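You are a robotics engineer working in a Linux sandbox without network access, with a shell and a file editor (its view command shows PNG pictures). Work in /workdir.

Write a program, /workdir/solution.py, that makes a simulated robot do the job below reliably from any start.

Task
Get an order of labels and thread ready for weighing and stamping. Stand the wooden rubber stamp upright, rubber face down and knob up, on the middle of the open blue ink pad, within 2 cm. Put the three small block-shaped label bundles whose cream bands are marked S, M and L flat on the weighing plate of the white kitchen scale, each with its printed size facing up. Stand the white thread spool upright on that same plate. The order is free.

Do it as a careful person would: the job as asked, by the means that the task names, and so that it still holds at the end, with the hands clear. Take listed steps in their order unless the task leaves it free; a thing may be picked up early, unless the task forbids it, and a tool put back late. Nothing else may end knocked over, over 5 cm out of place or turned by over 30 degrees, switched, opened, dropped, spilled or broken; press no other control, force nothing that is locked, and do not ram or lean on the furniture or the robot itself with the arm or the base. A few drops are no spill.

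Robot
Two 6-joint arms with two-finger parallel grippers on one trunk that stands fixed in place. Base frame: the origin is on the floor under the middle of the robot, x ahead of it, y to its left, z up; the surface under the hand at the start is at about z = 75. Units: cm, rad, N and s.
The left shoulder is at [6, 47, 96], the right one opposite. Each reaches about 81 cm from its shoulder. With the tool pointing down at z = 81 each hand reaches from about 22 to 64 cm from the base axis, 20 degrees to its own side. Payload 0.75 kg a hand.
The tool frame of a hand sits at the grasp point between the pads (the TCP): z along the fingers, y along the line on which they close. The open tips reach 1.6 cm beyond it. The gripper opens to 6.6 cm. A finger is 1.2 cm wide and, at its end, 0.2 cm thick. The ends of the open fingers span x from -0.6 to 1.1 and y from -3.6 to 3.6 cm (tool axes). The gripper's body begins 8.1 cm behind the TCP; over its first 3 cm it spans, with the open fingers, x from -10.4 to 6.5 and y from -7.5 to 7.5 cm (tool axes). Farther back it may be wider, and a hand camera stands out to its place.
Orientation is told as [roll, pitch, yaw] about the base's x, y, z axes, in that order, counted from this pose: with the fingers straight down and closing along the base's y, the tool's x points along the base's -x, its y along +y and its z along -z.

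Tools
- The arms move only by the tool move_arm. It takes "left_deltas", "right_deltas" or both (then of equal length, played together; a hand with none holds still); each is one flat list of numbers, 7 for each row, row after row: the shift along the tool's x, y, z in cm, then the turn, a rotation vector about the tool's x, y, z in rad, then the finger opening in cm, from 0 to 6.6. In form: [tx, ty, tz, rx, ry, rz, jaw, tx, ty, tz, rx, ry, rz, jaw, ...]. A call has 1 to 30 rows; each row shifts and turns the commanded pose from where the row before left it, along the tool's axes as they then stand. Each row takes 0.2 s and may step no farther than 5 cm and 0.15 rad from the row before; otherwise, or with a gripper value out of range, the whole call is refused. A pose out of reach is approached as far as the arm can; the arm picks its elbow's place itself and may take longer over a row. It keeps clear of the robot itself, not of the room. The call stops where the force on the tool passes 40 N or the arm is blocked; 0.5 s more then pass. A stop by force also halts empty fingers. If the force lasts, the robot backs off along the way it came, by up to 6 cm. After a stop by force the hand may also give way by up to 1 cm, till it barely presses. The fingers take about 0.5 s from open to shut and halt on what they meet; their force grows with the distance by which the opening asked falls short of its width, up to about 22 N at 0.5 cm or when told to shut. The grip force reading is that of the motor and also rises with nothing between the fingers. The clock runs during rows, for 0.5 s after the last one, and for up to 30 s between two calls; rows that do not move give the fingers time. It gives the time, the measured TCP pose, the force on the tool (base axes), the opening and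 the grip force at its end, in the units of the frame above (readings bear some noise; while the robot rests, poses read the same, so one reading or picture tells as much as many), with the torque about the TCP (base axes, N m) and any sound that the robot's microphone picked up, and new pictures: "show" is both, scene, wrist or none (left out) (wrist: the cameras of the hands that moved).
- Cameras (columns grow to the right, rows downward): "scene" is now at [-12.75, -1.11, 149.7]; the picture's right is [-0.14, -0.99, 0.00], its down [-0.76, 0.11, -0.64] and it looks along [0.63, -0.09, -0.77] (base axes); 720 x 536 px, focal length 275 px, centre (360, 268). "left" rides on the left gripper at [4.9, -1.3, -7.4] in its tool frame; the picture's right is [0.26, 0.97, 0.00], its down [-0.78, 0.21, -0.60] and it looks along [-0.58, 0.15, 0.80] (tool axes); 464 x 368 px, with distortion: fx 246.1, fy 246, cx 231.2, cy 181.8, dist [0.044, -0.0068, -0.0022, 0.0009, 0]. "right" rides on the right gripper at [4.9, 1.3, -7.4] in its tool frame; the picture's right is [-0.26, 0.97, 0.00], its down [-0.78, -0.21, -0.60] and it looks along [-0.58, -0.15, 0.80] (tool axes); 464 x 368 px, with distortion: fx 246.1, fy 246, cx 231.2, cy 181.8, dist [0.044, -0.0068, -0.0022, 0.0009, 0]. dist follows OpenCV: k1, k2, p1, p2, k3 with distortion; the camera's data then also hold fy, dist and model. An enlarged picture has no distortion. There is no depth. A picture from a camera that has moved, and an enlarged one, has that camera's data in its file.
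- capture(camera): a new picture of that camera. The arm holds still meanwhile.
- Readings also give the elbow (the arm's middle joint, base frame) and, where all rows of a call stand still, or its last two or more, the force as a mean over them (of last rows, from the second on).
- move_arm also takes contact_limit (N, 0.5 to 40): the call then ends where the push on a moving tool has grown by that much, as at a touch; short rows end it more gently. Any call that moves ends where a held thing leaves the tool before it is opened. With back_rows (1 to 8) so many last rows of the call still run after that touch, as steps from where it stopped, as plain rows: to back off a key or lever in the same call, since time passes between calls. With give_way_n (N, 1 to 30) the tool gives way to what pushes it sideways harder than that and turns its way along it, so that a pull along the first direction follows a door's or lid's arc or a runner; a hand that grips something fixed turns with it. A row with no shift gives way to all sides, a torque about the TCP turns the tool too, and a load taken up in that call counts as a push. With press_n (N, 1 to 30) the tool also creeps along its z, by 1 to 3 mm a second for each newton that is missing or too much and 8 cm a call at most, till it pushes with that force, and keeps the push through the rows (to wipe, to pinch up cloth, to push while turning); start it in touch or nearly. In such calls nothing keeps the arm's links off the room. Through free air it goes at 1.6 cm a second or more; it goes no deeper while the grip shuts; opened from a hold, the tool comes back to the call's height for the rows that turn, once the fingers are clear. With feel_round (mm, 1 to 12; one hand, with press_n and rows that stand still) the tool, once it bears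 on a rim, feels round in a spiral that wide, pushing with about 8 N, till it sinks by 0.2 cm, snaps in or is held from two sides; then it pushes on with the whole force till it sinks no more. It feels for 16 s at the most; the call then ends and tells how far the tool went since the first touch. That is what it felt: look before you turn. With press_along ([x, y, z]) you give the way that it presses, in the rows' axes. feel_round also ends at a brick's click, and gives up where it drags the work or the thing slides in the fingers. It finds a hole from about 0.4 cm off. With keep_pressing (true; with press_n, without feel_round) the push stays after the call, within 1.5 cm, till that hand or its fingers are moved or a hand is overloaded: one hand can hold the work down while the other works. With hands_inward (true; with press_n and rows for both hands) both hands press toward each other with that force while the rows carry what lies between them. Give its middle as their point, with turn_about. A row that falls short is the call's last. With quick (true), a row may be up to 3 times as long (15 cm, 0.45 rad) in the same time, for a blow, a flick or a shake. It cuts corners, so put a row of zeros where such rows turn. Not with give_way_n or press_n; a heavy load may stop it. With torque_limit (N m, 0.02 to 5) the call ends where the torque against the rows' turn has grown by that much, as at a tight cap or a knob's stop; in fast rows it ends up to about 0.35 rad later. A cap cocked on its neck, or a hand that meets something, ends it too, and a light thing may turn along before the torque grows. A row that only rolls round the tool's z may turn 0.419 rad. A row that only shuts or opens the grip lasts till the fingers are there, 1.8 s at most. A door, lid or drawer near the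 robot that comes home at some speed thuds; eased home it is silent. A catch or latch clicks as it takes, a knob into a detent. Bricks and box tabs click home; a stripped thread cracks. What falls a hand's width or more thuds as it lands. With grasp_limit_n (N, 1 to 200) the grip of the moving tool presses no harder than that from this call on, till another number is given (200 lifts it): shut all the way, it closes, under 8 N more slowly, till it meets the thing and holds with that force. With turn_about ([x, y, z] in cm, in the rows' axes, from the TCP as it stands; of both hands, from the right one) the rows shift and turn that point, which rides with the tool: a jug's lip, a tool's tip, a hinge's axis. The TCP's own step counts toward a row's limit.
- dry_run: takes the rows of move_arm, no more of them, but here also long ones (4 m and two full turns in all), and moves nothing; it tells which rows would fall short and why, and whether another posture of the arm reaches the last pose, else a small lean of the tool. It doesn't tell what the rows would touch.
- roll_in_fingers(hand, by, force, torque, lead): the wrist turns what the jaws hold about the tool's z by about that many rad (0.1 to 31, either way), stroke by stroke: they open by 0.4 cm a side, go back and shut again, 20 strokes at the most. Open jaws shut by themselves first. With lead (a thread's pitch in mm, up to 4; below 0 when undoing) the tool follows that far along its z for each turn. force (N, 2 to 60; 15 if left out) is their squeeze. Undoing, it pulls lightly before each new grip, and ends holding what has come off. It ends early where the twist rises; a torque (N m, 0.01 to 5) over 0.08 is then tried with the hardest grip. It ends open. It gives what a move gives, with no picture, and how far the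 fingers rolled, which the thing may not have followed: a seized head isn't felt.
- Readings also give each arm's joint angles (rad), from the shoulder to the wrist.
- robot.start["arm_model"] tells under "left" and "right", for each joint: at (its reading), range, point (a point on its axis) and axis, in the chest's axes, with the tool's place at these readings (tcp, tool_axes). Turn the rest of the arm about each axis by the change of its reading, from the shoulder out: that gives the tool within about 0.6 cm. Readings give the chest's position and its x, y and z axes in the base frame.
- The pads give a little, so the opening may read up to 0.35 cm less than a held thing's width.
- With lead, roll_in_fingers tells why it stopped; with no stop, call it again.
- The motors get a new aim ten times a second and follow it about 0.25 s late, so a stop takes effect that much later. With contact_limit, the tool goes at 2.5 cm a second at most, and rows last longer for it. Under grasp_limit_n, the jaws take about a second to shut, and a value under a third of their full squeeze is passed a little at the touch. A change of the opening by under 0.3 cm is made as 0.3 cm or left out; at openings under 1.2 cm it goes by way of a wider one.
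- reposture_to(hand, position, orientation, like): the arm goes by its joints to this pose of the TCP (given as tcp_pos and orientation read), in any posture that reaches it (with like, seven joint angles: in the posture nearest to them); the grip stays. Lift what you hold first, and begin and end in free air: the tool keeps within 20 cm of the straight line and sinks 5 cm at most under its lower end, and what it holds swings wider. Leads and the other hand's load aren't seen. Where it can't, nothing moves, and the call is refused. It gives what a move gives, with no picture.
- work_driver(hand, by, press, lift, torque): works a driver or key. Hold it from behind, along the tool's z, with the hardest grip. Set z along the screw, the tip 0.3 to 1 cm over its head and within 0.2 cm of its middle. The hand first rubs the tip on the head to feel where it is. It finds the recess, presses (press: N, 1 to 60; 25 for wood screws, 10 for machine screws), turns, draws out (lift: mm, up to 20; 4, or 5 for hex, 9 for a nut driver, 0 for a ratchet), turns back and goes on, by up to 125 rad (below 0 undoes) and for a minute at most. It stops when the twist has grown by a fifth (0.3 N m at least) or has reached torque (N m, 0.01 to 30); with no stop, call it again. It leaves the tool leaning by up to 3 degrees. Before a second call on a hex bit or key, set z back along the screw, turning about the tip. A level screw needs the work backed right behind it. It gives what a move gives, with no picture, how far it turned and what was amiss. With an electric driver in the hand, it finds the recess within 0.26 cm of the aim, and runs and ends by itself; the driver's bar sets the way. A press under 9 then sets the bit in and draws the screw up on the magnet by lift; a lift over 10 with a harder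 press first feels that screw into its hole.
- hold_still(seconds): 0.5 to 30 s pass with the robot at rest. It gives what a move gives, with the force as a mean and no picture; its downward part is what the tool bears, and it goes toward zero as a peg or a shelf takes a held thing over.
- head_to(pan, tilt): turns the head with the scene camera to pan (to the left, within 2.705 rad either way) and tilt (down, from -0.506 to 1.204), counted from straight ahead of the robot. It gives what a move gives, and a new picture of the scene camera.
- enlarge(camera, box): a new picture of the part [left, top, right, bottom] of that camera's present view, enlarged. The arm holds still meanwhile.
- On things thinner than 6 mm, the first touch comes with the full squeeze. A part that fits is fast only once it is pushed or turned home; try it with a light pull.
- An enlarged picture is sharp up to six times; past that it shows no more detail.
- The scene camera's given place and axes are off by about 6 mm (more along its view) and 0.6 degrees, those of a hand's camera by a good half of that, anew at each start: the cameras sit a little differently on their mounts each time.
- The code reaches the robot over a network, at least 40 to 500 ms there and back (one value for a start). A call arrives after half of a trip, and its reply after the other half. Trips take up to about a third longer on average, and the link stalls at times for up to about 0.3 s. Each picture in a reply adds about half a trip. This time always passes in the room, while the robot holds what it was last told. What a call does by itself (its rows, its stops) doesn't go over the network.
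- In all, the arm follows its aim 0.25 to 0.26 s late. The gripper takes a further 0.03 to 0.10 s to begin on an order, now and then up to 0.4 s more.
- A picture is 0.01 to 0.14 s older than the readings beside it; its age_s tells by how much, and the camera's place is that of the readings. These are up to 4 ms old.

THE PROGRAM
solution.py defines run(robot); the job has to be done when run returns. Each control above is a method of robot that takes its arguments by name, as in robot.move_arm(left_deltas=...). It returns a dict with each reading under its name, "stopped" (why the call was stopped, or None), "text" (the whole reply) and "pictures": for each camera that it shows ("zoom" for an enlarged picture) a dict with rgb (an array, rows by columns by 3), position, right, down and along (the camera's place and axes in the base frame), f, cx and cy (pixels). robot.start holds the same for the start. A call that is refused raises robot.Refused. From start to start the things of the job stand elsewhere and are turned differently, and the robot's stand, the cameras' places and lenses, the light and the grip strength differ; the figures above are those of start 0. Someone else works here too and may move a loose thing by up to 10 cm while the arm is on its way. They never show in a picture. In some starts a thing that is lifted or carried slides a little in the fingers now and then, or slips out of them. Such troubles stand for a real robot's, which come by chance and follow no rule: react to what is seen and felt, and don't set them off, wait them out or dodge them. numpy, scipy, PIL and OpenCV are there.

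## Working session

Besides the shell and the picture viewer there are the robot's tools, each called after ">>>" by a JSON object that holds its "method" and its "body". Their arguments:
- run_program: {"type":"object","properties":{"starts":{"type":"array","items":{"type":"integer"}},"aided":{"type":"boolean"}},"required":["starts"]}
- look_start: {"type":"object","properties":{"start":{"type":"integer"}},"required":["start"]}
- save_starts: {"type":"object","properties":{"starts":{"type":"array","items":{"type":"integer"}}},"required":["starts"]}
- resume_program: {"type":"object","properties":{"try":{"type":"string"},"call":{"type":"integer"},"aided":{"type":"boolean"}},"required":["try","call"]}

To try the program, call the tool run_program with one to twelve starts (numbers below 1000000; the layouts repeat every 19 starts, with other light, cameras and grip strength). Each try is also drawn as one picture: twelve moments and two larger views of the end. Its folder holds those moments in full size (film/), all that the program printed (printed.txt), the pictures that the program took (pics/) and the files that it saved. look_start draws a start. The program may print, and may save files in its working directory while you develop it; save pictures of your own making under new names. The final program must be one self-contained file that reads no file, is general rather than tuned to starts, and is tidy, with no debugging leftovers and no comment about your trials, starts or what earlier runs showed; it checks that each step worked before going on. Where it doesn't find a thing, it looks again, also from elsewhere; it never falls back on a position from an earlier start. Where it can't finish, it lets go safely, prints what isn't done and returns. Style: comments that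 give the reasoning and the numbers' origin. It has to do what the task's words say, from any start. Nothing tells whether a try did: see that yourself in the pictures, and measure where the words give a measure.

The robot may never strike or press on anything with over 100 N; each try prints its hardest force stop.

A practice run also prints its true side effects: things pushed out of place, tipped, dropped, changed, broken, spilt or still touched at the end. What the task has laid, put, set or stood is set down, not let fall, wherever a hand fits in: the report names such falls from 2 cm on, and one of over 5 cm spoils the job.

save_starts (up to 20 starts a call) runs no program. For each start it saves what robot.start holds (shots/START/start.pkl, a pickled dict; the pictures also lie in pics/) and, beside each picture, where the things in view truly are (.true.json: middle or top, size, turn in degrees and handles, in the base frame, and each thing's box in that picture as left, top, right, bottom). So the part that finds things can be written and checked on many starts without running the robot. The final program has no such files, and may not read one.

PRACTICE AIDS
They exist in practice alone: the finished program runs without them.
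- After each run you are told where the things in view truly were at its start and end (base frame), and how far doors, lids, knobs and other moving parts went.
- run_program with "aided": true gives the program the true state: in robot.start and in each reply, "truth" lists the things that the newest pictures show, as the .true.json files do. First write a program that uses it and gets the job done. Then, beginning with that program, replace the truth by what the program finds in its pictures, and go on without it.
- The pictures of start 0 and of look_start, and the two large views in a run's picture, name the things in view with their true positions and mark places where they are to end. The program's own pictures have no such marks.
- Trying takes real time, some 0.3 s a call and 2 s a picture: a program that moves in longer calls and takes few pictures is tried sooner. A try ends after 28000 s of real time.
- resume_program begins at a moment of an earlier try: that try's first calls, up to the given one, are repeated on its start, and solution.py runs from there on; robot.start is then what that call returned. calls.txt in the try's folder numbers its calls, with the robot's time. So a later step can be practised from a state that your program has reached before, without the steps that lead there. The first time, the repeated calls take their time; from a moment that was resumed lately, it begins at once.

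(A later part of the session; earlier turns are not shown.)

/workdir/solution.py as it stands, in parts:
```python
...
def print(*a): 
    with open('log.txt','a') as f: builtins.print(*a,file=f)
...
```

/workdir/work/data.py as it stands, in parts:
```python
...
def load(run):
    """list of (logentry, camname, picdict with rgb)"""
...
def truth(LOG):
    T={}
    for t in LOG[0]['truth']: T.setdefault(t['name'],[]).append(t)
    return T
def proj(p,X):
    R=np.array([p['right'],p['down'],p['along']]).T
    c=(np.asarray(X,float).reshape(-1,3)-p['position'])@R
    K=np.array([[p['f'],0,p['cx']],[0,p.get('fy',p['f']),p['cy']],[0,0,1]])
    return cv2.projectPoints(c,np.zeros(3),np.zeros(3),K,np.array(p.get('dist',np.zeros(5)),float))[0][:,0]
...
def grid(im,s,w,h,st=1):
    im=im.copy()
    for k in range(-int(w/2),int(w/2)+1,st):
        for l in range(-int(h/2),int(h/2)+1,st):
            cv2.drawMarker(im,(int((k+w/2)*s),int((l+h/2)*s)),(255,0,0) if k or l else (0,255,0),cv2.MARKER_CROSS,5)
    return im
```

View /workdir/work/a.png

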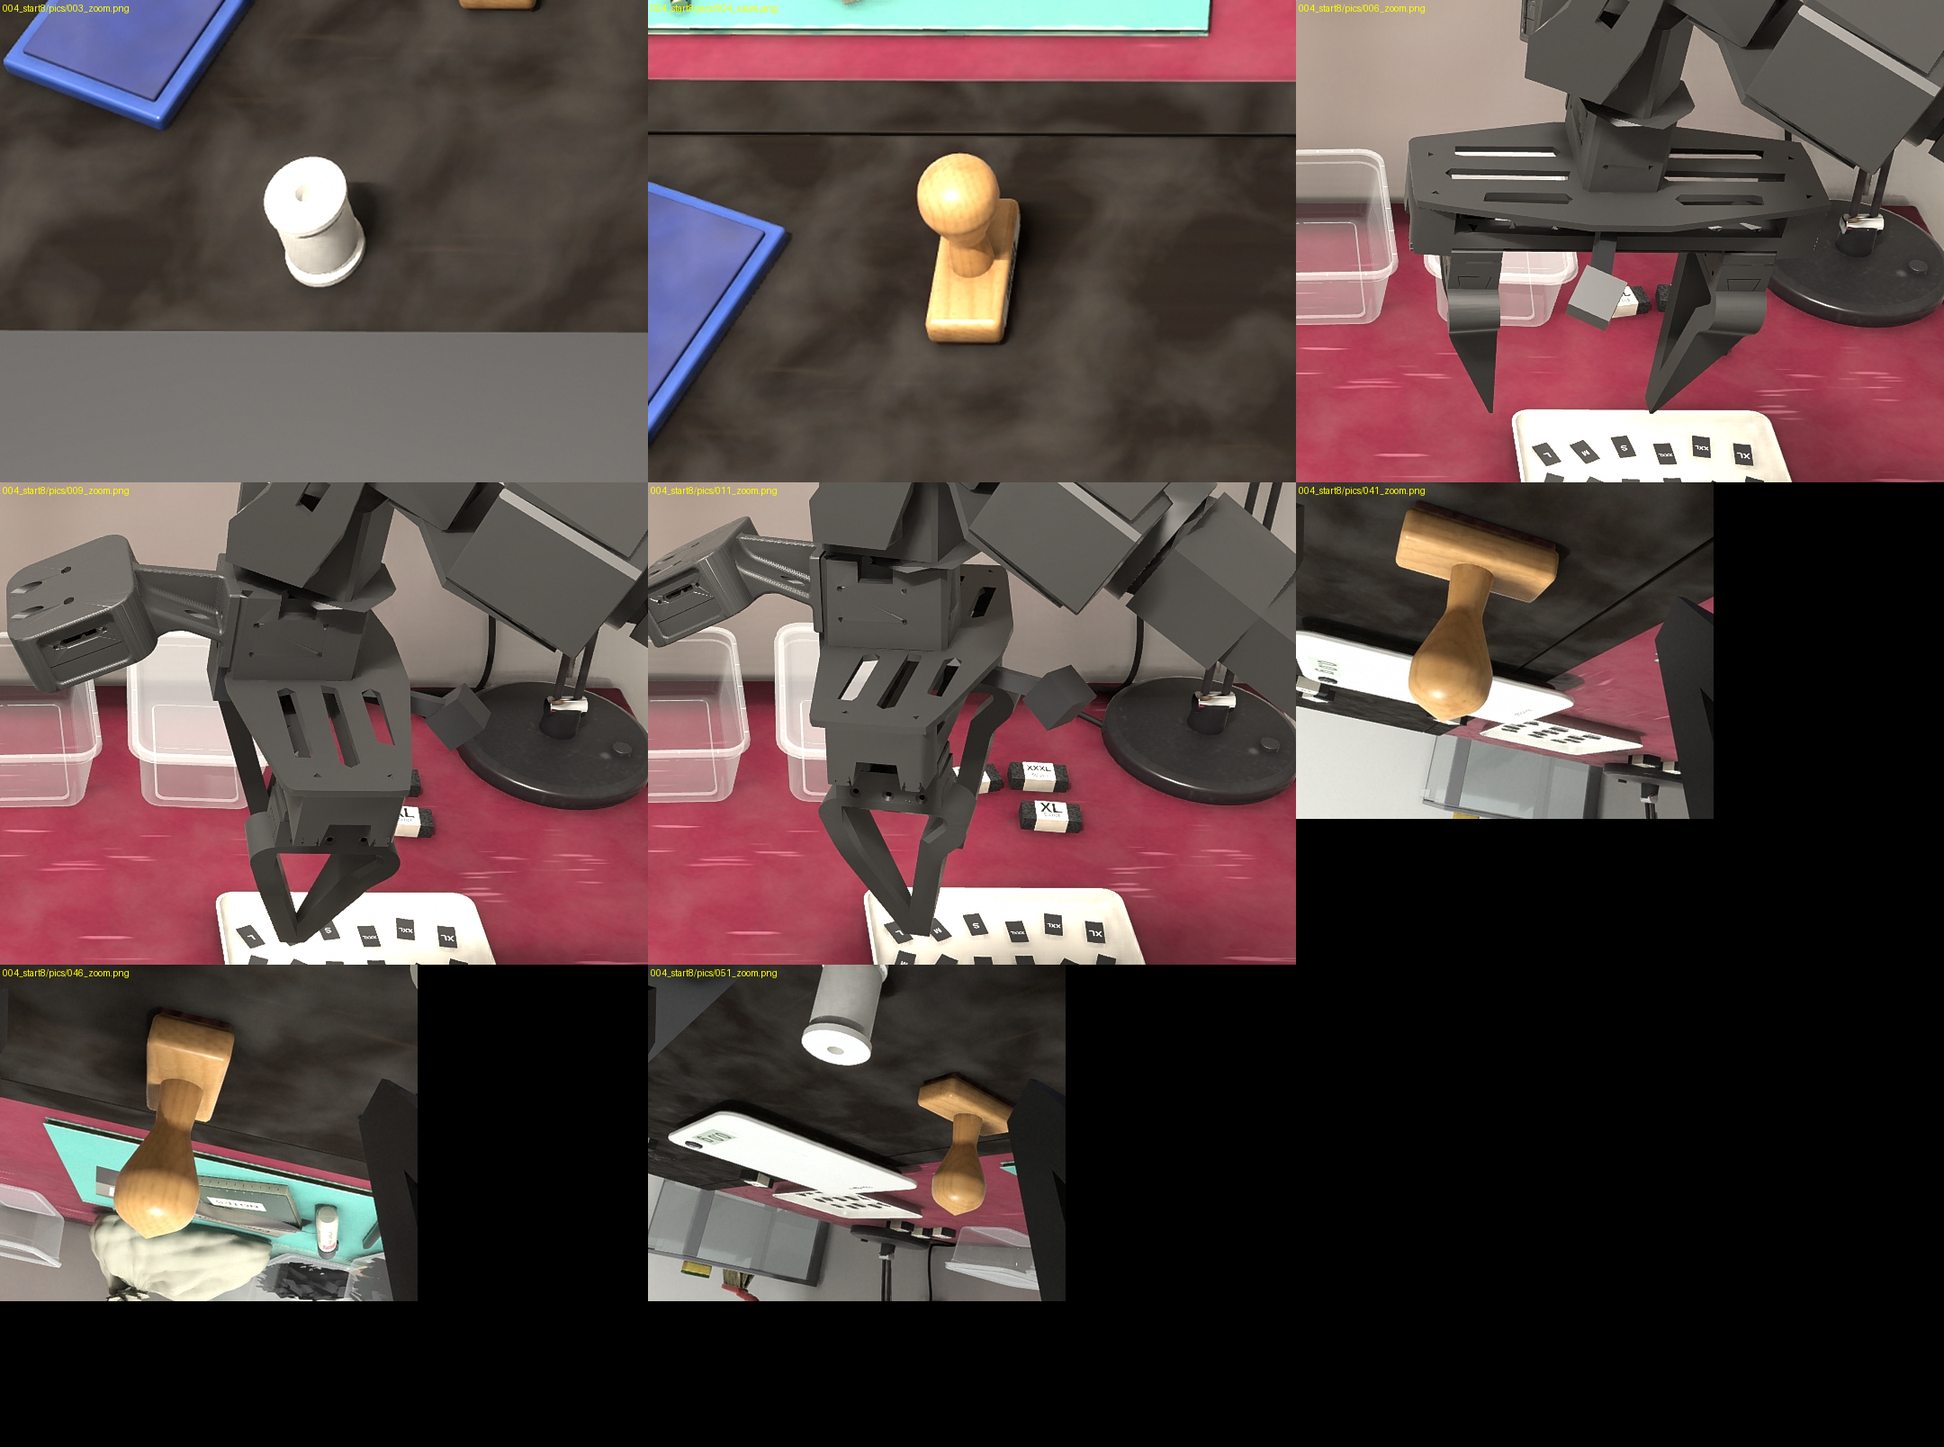

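View /workdir/work/b.png

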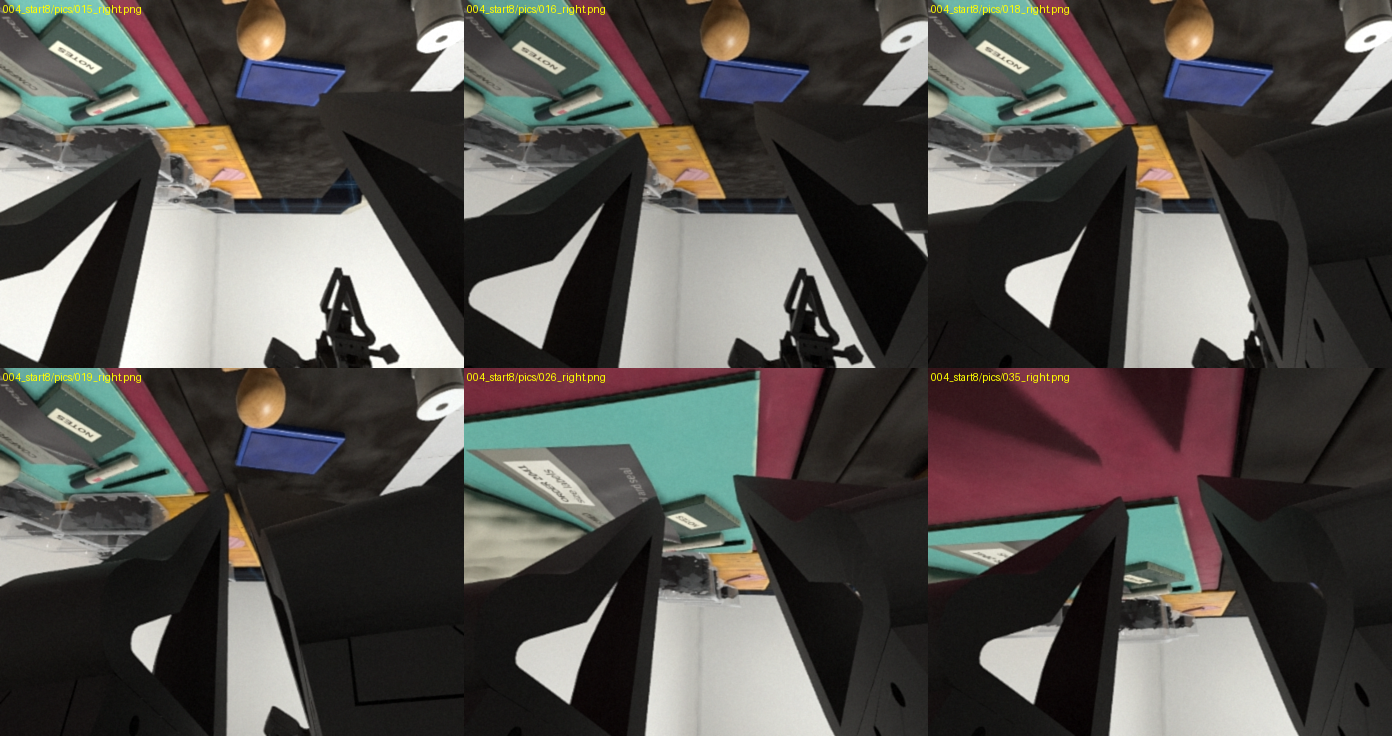

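```bash
cd /workdir; cat > work/m2.py <<'EOF'
from data import *
from scipy.spatial.transform import Rotation as Rot
D,LOG=load('runs/004_start8');T=truth(LOG)
def plane(p,o,ex,ey,w,h,s):
    a,b=np.meshgrid((np.arange(int(w*s))+.5)/s-w/2,-((np.arange(int(h*s))+.5)/s-h/2))
    X=o+a[...,None]*ex+b[...,None]*ey
    uv=proj(p,X).reshape(*a.shape,2).astype(np.float32)
    return cv2.remap(p['rgb'],uv[...,0]-.5,uv[...,1]-.5,cv2.INTER_CUBIC)
ims=[]
e,c,p=[d for d in D if d[0]['tag']=='jaw'][0]
R=Rot.from_euler('xyz',e['right_orientation']).as_matrix()@np.diag([-1.,1,-1]);t=np.array(e['right_tcp_pos'])
print('cam in tool',R.T@(p['position']-t))
im=plane(p,t+R@[0,-3.3,-2],R[:,0],-R[:,2],10,10,48);im=(255*(im/255)**.5).astype(np.uint8)
ims.append(grid(im,48,10,10))
for e,c,p in D:
    if c=='zoom' and e['tag'] in('stamp','spool') and p['position'][2]<120 and not p['file'].endswith('046_zoom.png'):
        o=np.array(T['rubber stamp' if e['tag']=='stamp' else 'thread spool'][0]['centre']);o[2]=79
        d=o-p['position'];print(d,np.degrees(np.arcsin(d[2]/np.linalg.norm(d))));d[2]=0;d/=np.linalg.norm(d)
        ims.append(grid(plane(p,o,np.cross(d,[0,0,1]),np.array([0,0,1.]),10,10,48),48,10,10))
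cv2.imwrite('work/a.png',np.hstack(ims)[...,::-1])
# platform edge
D,LOG=load('runs/003_start13');p=[p for e,c,p in D if c=='zoom'][0]
d=p['along']+p['right']*(360-p['cx'])/p['f']+p['down']*(382-p['cy'])/p['f']
for z in(80,83.3,85): print(z,p['position']+d*(z-p['position'][2])/d[2])
EOF
python3 work/m2.py
```

```text
cam in tool [ 4.94  1.28 -7.34]
[  3.06 -19.4   -6.9 ] -19.357729877722914
[  9.5  -16.97  -9.81] -26.76719550916758
80 [19.83  0.07 80.  ]
83.3 [18.26  0.07 83.3 ]
85 [17.46  0.07 85.  ]
```

View /workdir/work/a.png

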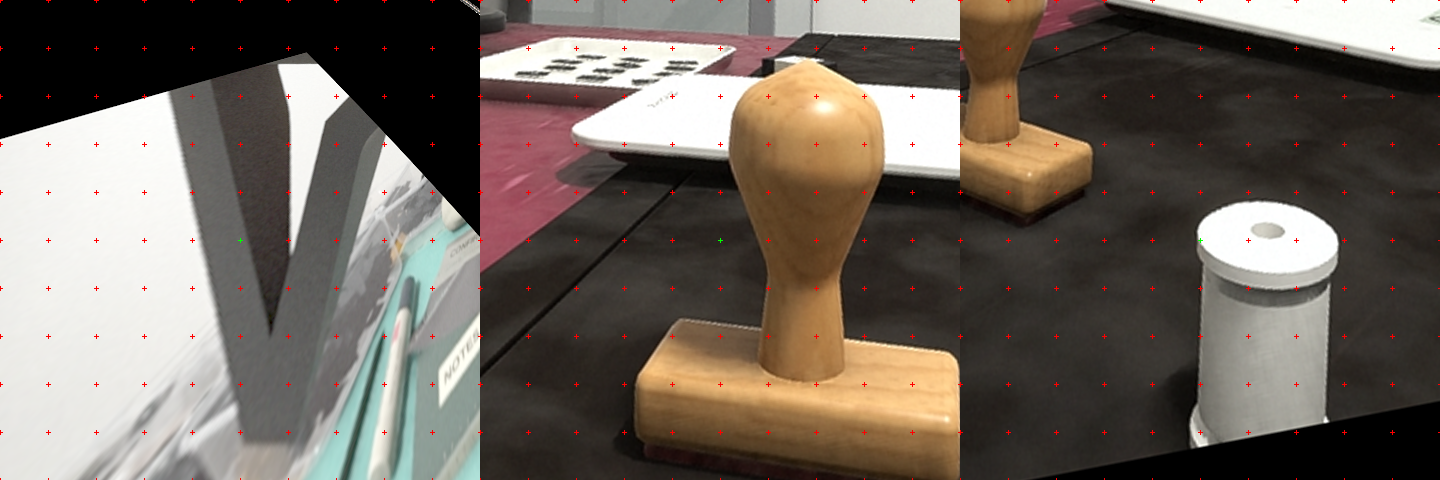

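```bash
mkdir -p /workdir/work/src; cd /workdir; cat > work/src/10_base.py <<'EOF'
"""Stand the stamp on the ink pad; put bundles S, M and L and the spool on the scale.

The program goes round one loop: look at the table with the head camera, choose a
thing that is not yet where it belongs, move it, look again.  It ends when a look
shows everything in place.  So a thing that was shifted, has slipped or fell over
needs no special bookkeeping: the next look finds it as it lies.

Units are cm, rad and N.  A pose is a 4 x 4 matrix into the robot's base frame.
"""
import itertools
import math

import cv2
import numpy as np
from scipy.interpolate import PchipInterpolator, splev, splprep
from scipy.spatial.transform import Rotation

TABLE = 75.0                       # height of the table top (robot's description)
DEG = math.pi / 180
X, Y, Z = np.eye(3)


# ---------------------------------------------------------------- poses

def pose_at(place=(0, 0, 0), axes=np.eye(3)):
    pose = np.eye(4)
    pose[:3, :3], pose[:3, 3] = axes, place
    return pose


def turn(vector):
    """The matrix of a rotation vector."""
    return cv2.Rodrigues(np.asarray(vector, float))[0]


def turn_vector(axes):
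    return Rotation.from_matrix(axes).as_rotvec()


def apply(pose, points):
    return np.asarray(points) @ pose[:3, :3].T + pose[:3, 3]


def inverse(pose):
    return pose_at(-pose[:3, :3].T @ pose[:3, 3], pose[:3, :3].T)


def shifted(pose, by):
    return pose_at(pose[:3, 3] + by, pose[:3, :3])


def unit(vectors):
    return vectors / (np.linalg.norm(vectors, axis=-1, keepdims=True) + 1e-9)


def distance(a, b):
    """Between two poses, along the table."""
    return float(np.linalg.norm(a[:2, 3] - b[:2, 3]))


def angle_between(a, b):
    return math.acos(np.clip((np.trace(a[:3, :3].T @ b[:3, :3]) - 1) / 2, -1, 1))


def wrapped(angle):
    return (angle + math.pi) % (2 * math.pi) - math.pi

EOF
cat > work/src/20_shapes.py <<'EOF'

# ---------------------------------------------------------------- the things' shapes

class Shape:
    """A solid of boxes and a turned part, with the edges that a camera sees of it.

    Its origin is the middle of its bounding box; z is up when it stands properly.
    """

    def __init__(self, size):
        self.size = np.array(size, float)
        self.radius = float(np.linalg.norm(self.size)) / 2
        self.boxes, self.profile = [], None
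        self.lines = np.zeros((0, 6))          # creases and print: point, direction
        self.skin = np.zeros((0, 6))           # curved surface: point, normal

    def add_line(self, corners, closed=False):
        corners = np.array(corners, float)
        if closed:
            corners = np.vstack([corners, corners[:1]])
        steps = np.diff(corners, axis=0)
        run = np.r_[0, np.cumsum(np.linalg.norm(steps, axis=1))]
        count = max(2, round(run[-1] / (self.radius / 12)))
        at = (np.arange(count) + 0.5) * run[-1] / count
        leg = np.searchsorted(run, at) - 1
        way = unit(steps[leg])
        self.lines = np.vstack([self.lines, np.c_[corners[leg] + way * (at - run[leg])[:, None], way]])

    def add_rectangle(self, middle, length, width):
        self.add_line(middle + np.array([[1, 1, 0], [-1, 1, 0], [-1, -1, 0], [1, -1, 0]])
                      * [length / 2, width / 2, 0], closed=True)

    def add_circle(self, middle, radius):
        a = np.linspace(0, 2 * math.pi, 60, endpoint=False)
        self.add_line(middle + radius * np.c_[np.cos(a), np.sin(a), 0 * a], closed=True)

    def add_box(self, middle, size, rounding=0.0, corner=0.0):
        """Sharp edges show as lines; rounded ones only where they bound the outline."""
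        middle, half = np.array(middle, float), np.array(size) / 2
        self.boxes.append((middle, half - 0.3 * np.array([corner, corner, 0]) - 0.3 * rounding))
        for along, (a, b), sa, sb in itertools.product(range(3), [(1, 2)], (-1, 1), (-1, 1)):
            u, v, w = np.eye(3)[[along, (along + a) % 3, (along + b) % 3]]
            edge = middle + (sa * v + sb * w) * (half - rounding)
            reach = half[along] - max(rounding, corner)
            if not rounding:
                self.add_line([edge - reach * u, edge + reach * u])
            elif reach > 0:
                arc = np.arange(5, 90, 10) * DEG
                normals = np.outer(np.cos(arc), sa * v) + np.outer(np.sin(arc), sb * w)
                for t in np.linspace(-reach, reach, 2 + round(24 * reach / self.radius)):
                    self.skin = np.vstack([self.skin, np.c_[edge + t * u + rounding * normals, normals]])

    def add_turned(self, heights, radii):
        """A body of revolution about z through these points of its profile."""
        curve = PchipInterpolator(heights, radii)
        z = np.linspace(heights[0], heights[-1], 200)
        self.profile = (z, curve(z))
        run = np.r_[0, np.cumsum(np.hypot(np.diff(z), np.diff(curve(z))))]
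        for height in np.interp(np.arange(0.1, run[-1], 0.15), run, z):
            a = np.linspace(0, 2 * math.pi, 48, endpoint=False)
            out = np.c_[np.cos(a), np.sin(a), 0 * a]
            self.skin = np.vstack([self.skin, np.c_[curve(height) * out + height * Z,
                                                    unit(out - curve(height, 1) * Z)]])

    def contains(self, points, skin=0.04):
        inside = np.zeros(points.shape[:-1], bool)
        for middle, half in self.boxes:
            inside |= (np.abs(points - middle) < half - skin).all(-1)
        if self.profile is not None:
            radius = np.interp(points[..., 2], *self.profile, left=0, right=0)
            inside |= np.hypot(points[..., 0], points[..., 1]) < radius - skin
        return inside

    def edges(self, pose, eye):
        """Points and directions, in the base frame, of the edges seen from eye."""
        eye = apply(inverse(pose), eye)
        sight = unit(eye - self.skin[:, :3])
        grazed = np.abs((sight * self.skin[:, 3:]).sum(1)) < 0.08   # half the normals' spacing
        outline = np.c_[self.skin[grazed, :3], unit(np.cross(self.skin[grazed, 3:], sight[grazed]))]
        edges = np.vstack([self.lines, outline[::1 + len(outline) // 200]])
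        steps = 0.12 * 1.4 ** np.arange(13)                          # up to 7 cm toward the eye
        rays = edges[:, None, :3] + unit(eye - edges[:, :3])[:, None] * steps[:, None]
        edges = edges[~self.contains(rays).any(1)]
        return apply(pose, edges[:, :3]), edges[:, 3:] @ pose[:3, :3].T


# All sizes below are the things' own, as measured on enlarged pictures of them.

def make_bundle():
    shape = Shape([4.8, 2.24, 1.36])
    shape.add_box([0, 0, 0], shape.size)
    for x in (-BAND / 2, BAND / 2):
        shape.add_line(np.array([[0, 1, 1], [0, -1, 1], [0, -1, -1], [0, 1, -1]]) * shape.size / 2
                       + x * X, closed=True)
    return shape


def make_spool():
    shape = Shape([2.8, 2.8, 4.3])
    shape.add_turned([-2.15, -1.86, -1.85, 1.85, 1.86, 2.15], [1.4, 1.4, 1.25, 1.25, 1.4, 1.4])
    for end in (-1, 1):
        shape.add_circle(2.15 * end * Z, 1.4)
        shape.add_circle(1.86 * end * Z, 1.4)
        shape.add_circle(2.15 * end * Z, 0.35)
    return shape


def make_stamp():
    shape = Shape([6.2, 3.2, 7.8])
    shape.add_box([0, 0, -2.8], [6.2, 3.2, 1.4], rounding=0.25)      # the block over the rubber
    shape.add_turned([-2.1, -0.4, 1.4, 2.2, 3.1, 3.5, 3.9], [0.87, 0.72, 1.45, 1.58, 1.35, 0.9, 0.0])
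    return shape


def make_pad():
    shape = Shape([11.0, 7.2, 1.15])
    shape.add_box([0, 0, -0.1], [11.0, 7.2, 0.95], rounding=0.2)
    shape.add_rectangle(0.55 * Z, 9.8, 6.0)                          # the felt
    return shape


def make_scale():
    """x points from the display to the back."""
    shape = Shape([22.0, 17.0, 1.8])
    shape.add_box([0, 0, 0.65], [22.0, 17.0, 0.5], rounding=0.24, corner=2.2)
    shape.add_rectangle([-8.5, 0, 0.9], 2.4, 6.0)                    # the display
    shape.add_circle([-8.6, -5.5, 1.1], 0.88)                        # the tare button
    return shape


BAND = 2.56                        # length of a bundle's cream band
PLATE_MIDDLE = np.array([1.8, 0, 0.9])     # the weighing area on the scale, behind the display
PLATE_HALF = np.array([7.0, 7.3])
BUNDLE, SPOOL, STAMP, PAD, SCALE = make_bundle(), make_spool(), make_stamp(), make_pad(), make_scale()

EOF
cat > work/src/30_view.py <<'EOF'

# ---------------------------------------------------------------- fitting shapes to pictures

def edge_tensor(rgb):
    """Per pixel, the colour gradient's products xx, xy, yy.

    The root of the brightness makes edges in the dark count like those in the light.
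    """
    image = cv2.GaussianBlur(np.sqrt(rgb.astype(np.float32) / 255), (0, 0), 0.8)
    gx = cv2.Sobel(image, cv2.CV_32F, 1, 0, scale=1 / 8)
    gy = cv2.Sobel(image, cv2.CV_32F, 0, 1, scale=1 / 8)
    return np.dstack([(gx * gx).mean(2), (gx * gy).mean(2), (gy * gy).mean(2)])


def edge_strength(tensor, nx, ny):
    """How much steeper the picture is along the normal (nx, ny) than across it."""
    along = tensor[..., 0] * nx * nx + 2 * tensor[..., 1] * nx * ny + tensor[..., 2] * ny * ny
    across = tensor[..., 0] + tensor[..., 2] - along
    return np.maximum(np.sqrt(np.abs(along)) - 2 * np.sqrt(np.abs(across)), 0)


def saturated(strength):
    """0 to 1, so that faint and glaring edges count alike; 0.008 is twice the cameras' grain."""
    return strength ** 2 / (strength ** 2 + 0.008 ** 2)


def sample(image, pixels):
    grid = pixels.astype(np.float32).reshape(-1, pixels.shape[-2], 2)
    values = cv2.remap(image, grid[..., 0], grid[..., 1], cv2.INTER_LINEAR)
    return values.reshape(pixels.shape[:-1] + image.shape[2:])


class View:
    """A picture without distortion, and where it was taken from."""

    def __init__(self, picture):
        self.rgb = np.ascontiguousarray(picture["rgb"], np.uint8)
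        self.f = float(picture["f"])
        self.centre = np.array([picture["cx"], picture["cy"]]) - 0.5
        if "dist" in picture:
            lens = np.array([[self.f, 0, self.centre[0]], [0, self.f, self.centre[1]], [0, 0, 1]])
            self.rgb = cv2.undistort(self.rgb, lens, np.array(picture["dist"], float))
        axes = np.array([picture["right"], picture["down"], picture["along"]]).T
        self.pose = pose_at(picture["position"], Rotation.from_matrix(axes).as_matrix())
        self.tensor = edge_tensor(self.rgb)
        self.clear = np.zeros(self.rgb.shape[:2], np.uint8)      # 1 where nothing is known to hide things
        self.clear[2:-2, 2:-2] = 1

    @property
    def eye(self):
        return self.pose[:3, 3]

    def local(self, points):
        return (np.asarray(points) - self.eye) @ self.pose[:3, :3]

    def project(self, points):
        local = self.local(points)
        return local[..., :2] / np.maximum(local[..., 2:], 0.1) * self.f + self.centre

    def at_height(self, pixel, z):
        ray = self.pose[:3, :3] @ np.r_[(np.asarray(pixel) - self.centre) / self.f, 1]
        return self.eye + ray * (z - self.eye[2]) / min(ray[2], -1e-3)

    def pixels_per_cm(self, point):
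        return self.f / max(self.local(point)[2], 1.0)

    def shows(self, points):
        return sample(self.clear, self.project(np.atleast_2d(points))) > 0

    def hide(self, points, grow=2):
        """Mark the convex outline of these points as blocked."""
        hull = cv2.convexHull(np.clip(self.project(points), -5000, 5000).astype(np.int32))
        cv2.fillConvexPoly(self.clear, hull, 0)
        cv2.polylines(self.clear, [hull], True, 0, 2 * grow)

    def colours(self, points):
        return sample(self.rgb, self.project(points)).astype(float)

    def outline(self, parts):
        """The edges of (shape, pose) parts that are in view: points, pixels, pixel normals."""
        points, ways = map(np.vstack, zip(*(shape.edges(pose, self.eye) for shape, pose in parts)))
        pixels = self.project(points)
        along = unit(self.project(points + 0.05 * ways) - pixels)
        return points, pixels, np.c_[-along[:, 1], along[:, 0]]

    def match(self, parts, reach):
        """Seek each edge point up to reach pixels along its normal.

        Returns the points in view, their normals, offsets to the edge and its clearness.
        """
        points, pixels, normals = self.outline(parts)
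        seen = sample(self.clear, pixels) > 0 if len(points) else np.zeros(0, bool)
        points, pixels, normals = points[seen], pixels[seen], normals[seen]
        if not len(points):
            return points, normals, np.zeros(0), np.zeros(0)
        steps = np.arange(-reach - 1, reach + 2)
        probes = pixels[:, None] + normals[:, None] * steps[:, None]
        strength = edge_strength(sample(self.tensor, probes), normals[:, :1], normals[:, 1:])
        before, here, after = strength[:, :-2], strength[:, 1:-1], strength[:, 2:]
        peaks = here * (here >= before) * (here > after) * sample(self.clear, probes[:, 1:-1])
        merit = (saturated(peaks) + 4 * peaks) * np.exp(-0.7 * (steps[1:-1] / reach) ** 2)
        best = np.arange(len(points)), merit.argmax(1)
        bend = np.minimum(before[best] + after[best] - 2 * here[best], -1e-6)
        offsets = steps[1:-1][best[1]] + np.clip((before[best] - after[best]) / (2 * bend), -0.5, 0.5)
        return points, normals, offsets, saturated(peaks[best])

    def refine(self, parts, pivot, freedom, reaches=(6, 4, 3, 2, 2)):
        """The rigid motion that lays the parts' edges on the picture's (Gauss-Newton).

        freedom: how far the parts may plausibly be off in x, y, z and about x, y, z at pivot.
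        """
        state = np.zeros(6)
        stiffness = np.diag(1 / np.maximum(freedom, 1e-4) ** 2)
        motion = np.eye(4)
        for reach in reaches:
            points, normals, offsets, clearness = self.match([(s, motion @ p) for s, p in parts], reach)
            if len(points) < 8:
                break
            local = self.local(points)
            slant = -(normals * local[:, :2]).sum(1) / local[:, 2]
            pull = (np.c_[normals, slant] * self.f / local[:, 2:]) @ self.pose[:3, :3].T
            rows = np.c_[pull, np.cross(points - pivot - state[:3], pull)]
            step = np.zeros(6)
            for _ in range(3):
                # Neighbouring points share their errors, so each counts as 2 pixels off.
                weights = clearness / (1 + ((offsets - rows @ step) / (0.35 * reach)) ** 2) ** 2 / 4
                step = np.linalg.solve(rows.T * weights @ rows + stiffness,
                                       rows.T * weights @ offsets - stiffness @ state)
            state += step
            motion = pose_at(pivot + state[:3], turn(state[3:])) @ pose_at(-np.asarray(pivot))
        return motion

    def agreement(self, shape, pose):
        """The share of the shape's edges, of those in view, that the picture has too."""
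        _, _, offsets, clearness = self.match([(shape, pose)], 2)
        in_all = len(shape.edges(pose, self.eye)[0])
        return float((clearness * np.exp(-(offsets / 2) ** 2)).sum() / max(len(offsets), 0.5 * in_all, 1))

    def candidates(self, shape, poses, window, keep):
        """Slide each pose up to window cm over the picture; return the keep best results.

        The picture is shrunk till the shape's radius is 24 pixels: there 10 degrees of
        turn move its corners by no more than the 2 pixels to which edges are widened.
        """
        middle = poses[0][:3, 3]
        shrink = min(24 / (shape.radius * self.pixels_per_cm(middle)), 1.0)
        play = max(2, round(window * self.pixels_per_cm(middle) * shrink))
        half = play + 48
        corner = self.project(middle) - half / shrink
        warp = np.c_[np.eye(2), -corner] * shrink
        smooth = cv2.GaussianBlur(self.rgb, (0, 0), 0.4 / shrink)
        tensor = edge_tensor(cv2.warpAffine(smooth, warp, (2 * half, 2 * half), borderMode=cv2.BORDER_REPLICATE))
        blocked = cv2.warpAffine(self.clear, warp, (2 * half, 2 * half)) == 0
        maps = []
        for a in np.arange(12) * math.pi / 12:
            response = saturated(edge_strength(tensor, math.cos(a), math.sin(a)) / 1.5)
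            response[blocked] = 0.25                                  # neither for nor against
            maps.append(cv2.GaussianBlur(cv2.dilate(response, np.ones((2, 2))), (0, 0), 0.9))
        found = []
        for pose in poses:
            _, pixels, normals = self.outline([(shape, pose)])
            cells = np.clip(np.rint((pixels - corner) * shrink + 0.5).astype(int), play, 2 * half - play - 1)
            bins = np.rint(np.arctan2(normals[:, 1], normals[:, 0]) * 12 / math.pi).astype(int) % 12
            total = sum(maps[b][v - play:v + play + 1, u - play:u + play + 1]
                        for (u, v), b in zip(cells[::2], bins[::2])) / len(cells[::2])
            for _ in range(2):
                _, merit, _, (u, v) = cv2.minMaxLoc(total)
                place = self.at_height(self.project(pose[:3, 3]) + (np.array([u, v]) - play) / shrink, pose[2, 3])
                found.append((merit, pose_at(place, pose[:3, :3])))
                cv2.circle(total, (u, v), 12, 0, -1)
        return [pose for _, pose in sorted(found, key=lambda item: -item[0])[:keep]]

EOF
cat > work/build.sh <<'EOF'
#!/bin/bash
# final: work/sol.py ; with a dev wrapper: solution.py
cd /workdir; cat work/src/*.py > work/sol.py
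if [ -n "$1" ]; then cat work/sol.py "$@" > solution.py; fi
EOF
chmod +x work/build.sh; work/build.sh
cat > work/t1.py <<'EOF'
from data import *
import sol as S, time
from scipy.spatial.transform import Rotation as Rot
SH={'label bundle':S.BUNDLE,'thread spool':S.SPOOL,'rubber stamp':S.STAMP,'ink pad':S.PAD,'kitchen scale':S.SCALE}
def parts(T):
    o=[]
    for n,sh in SH.items():
        for t in T.get(n,[]):
            y=t['yaw']+(90 if n=='kitchen scale' else 0)
            o.append((sh,S.pose_at([*t['centre'][:2],75+sh.size[2]/2],S.turn(S.Z*y*S.DEG))))
    return o
def draw(v,ps,k=2,col=(0,255,0),im=None):
    if im is None: im=cv2.resize(v.rgb,None,fx=k,fy=k,interpolation=cv2.INTER_CUBIC)
    if ps:
        _,px,_=v.outline(ps)
        for u in px:
            if np.abs(u).max()<5000: cv2.circle(im,tuple(np.rint((u+.5)*k-.5).astype(int).tolist()),0,col,-1)
    return im
if __name__=='__main__':
    ims=[]
    for run in['003_start0','003_start1','003_start4','003_start13']:
        D,LOG=load('runs/'+run);T=truth(LOG);P=parts(T)
        for e,c,p in D:
            if c!='zoom':continue
            v=S.View(p);fit=[]
            for sh,po in P:
                if not v.shows(po[:3,3])[0]:continue
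                t0=time.time()
                cs=v.candidates(sh,[po@S.pose_at(axes=S.turn(S.Z*a*S.DEG)) for a in (range(0,180,10) if sh in(S.BUNDLE,S.PAD,S.STAMP) else [0])],2.5,4)
                rs=[v.refine([(sh,c)],c[:3,3],[1,1,0,0,0,.2*(sh is not S.SPOOL)])@c for c in cs]
                sc=[v.agreement(sh,r) for r in rs];r=rs[int(np.argmax(sc))];fit.append((sh,r))
                print(run,int(v.f),sh.size[0],r[:2,3]-po[:2,3],'%.1f'%np.degrees(S.turn_vector(r[:3,:3]@po[:3,:3].T)[2]),np.array(sc),'%.2fs'%(time.time()-t0))
            if run=='003_start0': ims.append(draw(v,fit,1))
    cv2.imwrite('work/a.png',np.vstack([np.hstack(ims[:2]),np.hstack(ims[2:4])])[...,::-1])
EOF
python3 work/t1.py | awk 'NR<=32'
```

```text
003_start0 629 4.8 [ 0.23 -0.86] 178.0 [0.61 0.61 0.6  0.39] 0.03s
003_start0 629 4.8 [ 0.29 -0.78] 1.5 [0.63 0.61 0.6  0.47] 0.03s
003_start0 629 4.8 [ 0.33 -0.76] 179.0 [0.65 0.66 0.64 0.37] 0.03s
003_start0 629 2.8 [ 0.34 -1.  ] 0.0 [0.9  0.32] 0.01s
003_start0 629 6.2 [ 0.22 -1.08] 2.8 [0.47 0.59 0.5  0.43] 0.04s
003_start0 629 11.0 [ 0.48 -0.97] -0.6 [0.67 0.61 0.63 0.24] 0.03s
003_start0 629 22.0 [ 0.24 -0.9 ] -0.3 [0.96 0.07] 0.01s
003_start0 1774 4.8 [ 0.23 -0.85] 179.4 [0.66 0.66 0.66 0.27] 0.03s
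003_start0 1774 4.8 [ 0.26 -0.81] -0.3 [0.66 0.48 0.36 0.65] 0.03s
003_start0 1774 4.8 [ 0.33 -0.76] 179.4 [0.71 0.71 0.71 0.57] 0.03s
003_start0 1796 2.8 [ 0.3  -1.01] 0.0 [0.76 0.18] 0.02s
003_start0 1796 6.2 [ 0.64 -0.59] 3.8 [0.29 0.24 0.27 0.27] 0.04s
003_start0 1796 11.0 [ 0.32 -1.08] -0.5 [0.66 0.28 0.28 0.12] 0.03s
003_start0 1796 4.8 [ 0.23 -0.84] 179.3 [0.68 0.68 0.68 0.42] 0.03s
003_start0 1796 4.8 [ 0.26 -0.81] -0.2 [0.67 0.5  0.41 0.66] 0.03s
003_start0 1796 4.8 [ 0.29 -0.74] 0.1 [0.56 0.56 0.56 0.31] 0.03s
003_start0 1796 22.0 [ 0.25 -0.93] -0.2 [0.81 0.04] 0.01s
003_start1 629 4.8 [ 1.68 -0.6 ] 0.9 [0.67 0.67 0.67 0.43] 0.03s
003_start1 629 4.8 [ 1.52 -0.49] 0.4 [0.62 0.63 0.62 0.38] 0.03s
003_start1 629 4.8 [ 2.03 -0.86] 0.9 [0.66 0.66 0.46 0.65] 0.03s
003_start1 629 2.8 [ 1.96 -0.03] 0.0 [0.87 0.48] 0.02s
003_start1 629 6.2 [ 1.85 -0.14] -0.6 [0.85 0.85 0.83 0.74] 0.04s
003_start1 629 11.0 [2.   0.13] 179.8 [0.65 0.69 0.62 0.24] 0.03s
003_start1 629 22.0 [ 1.61 -0.2 ] -0.1 [0.68 0.11] 0.01s
003_start1 1785 4.8 [ 1.7  -0.62] -0.0 [0.69 0.68 0.69 0.37] 0.03s
003_start1 1785 4.8 [ 1.55 -0.48] 0.2 [0.69 0.7  0.69 0.33] 0.03s
003_start1 1785 4.8 [ 2.05 -0.88] 179.1 [0.72 0.68 0.72 0.34] 0.03s
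003_start1 1785 22.0 [ 1.05 -0.51] -0.4 [0.55 0.1 ] 0.01s
003_start1 1785 2.8 [ 1.98 -0.02] 0.0 [0.66 0.38] 0.01s
003_start1 1785 11.0 [1.79 0.1 ] 0.4 [0.68 0.28 0.26 0.28] 0.03s
003_start1 1785 4.8 [ 1.55 -0.48] 0.3 [0.69 0.7  0.42 0.69] 0.03s
003_start1 1785 2.8 [ 1.99 -0.1 ] 0.0 [0.77 0.31] 0.02s
```

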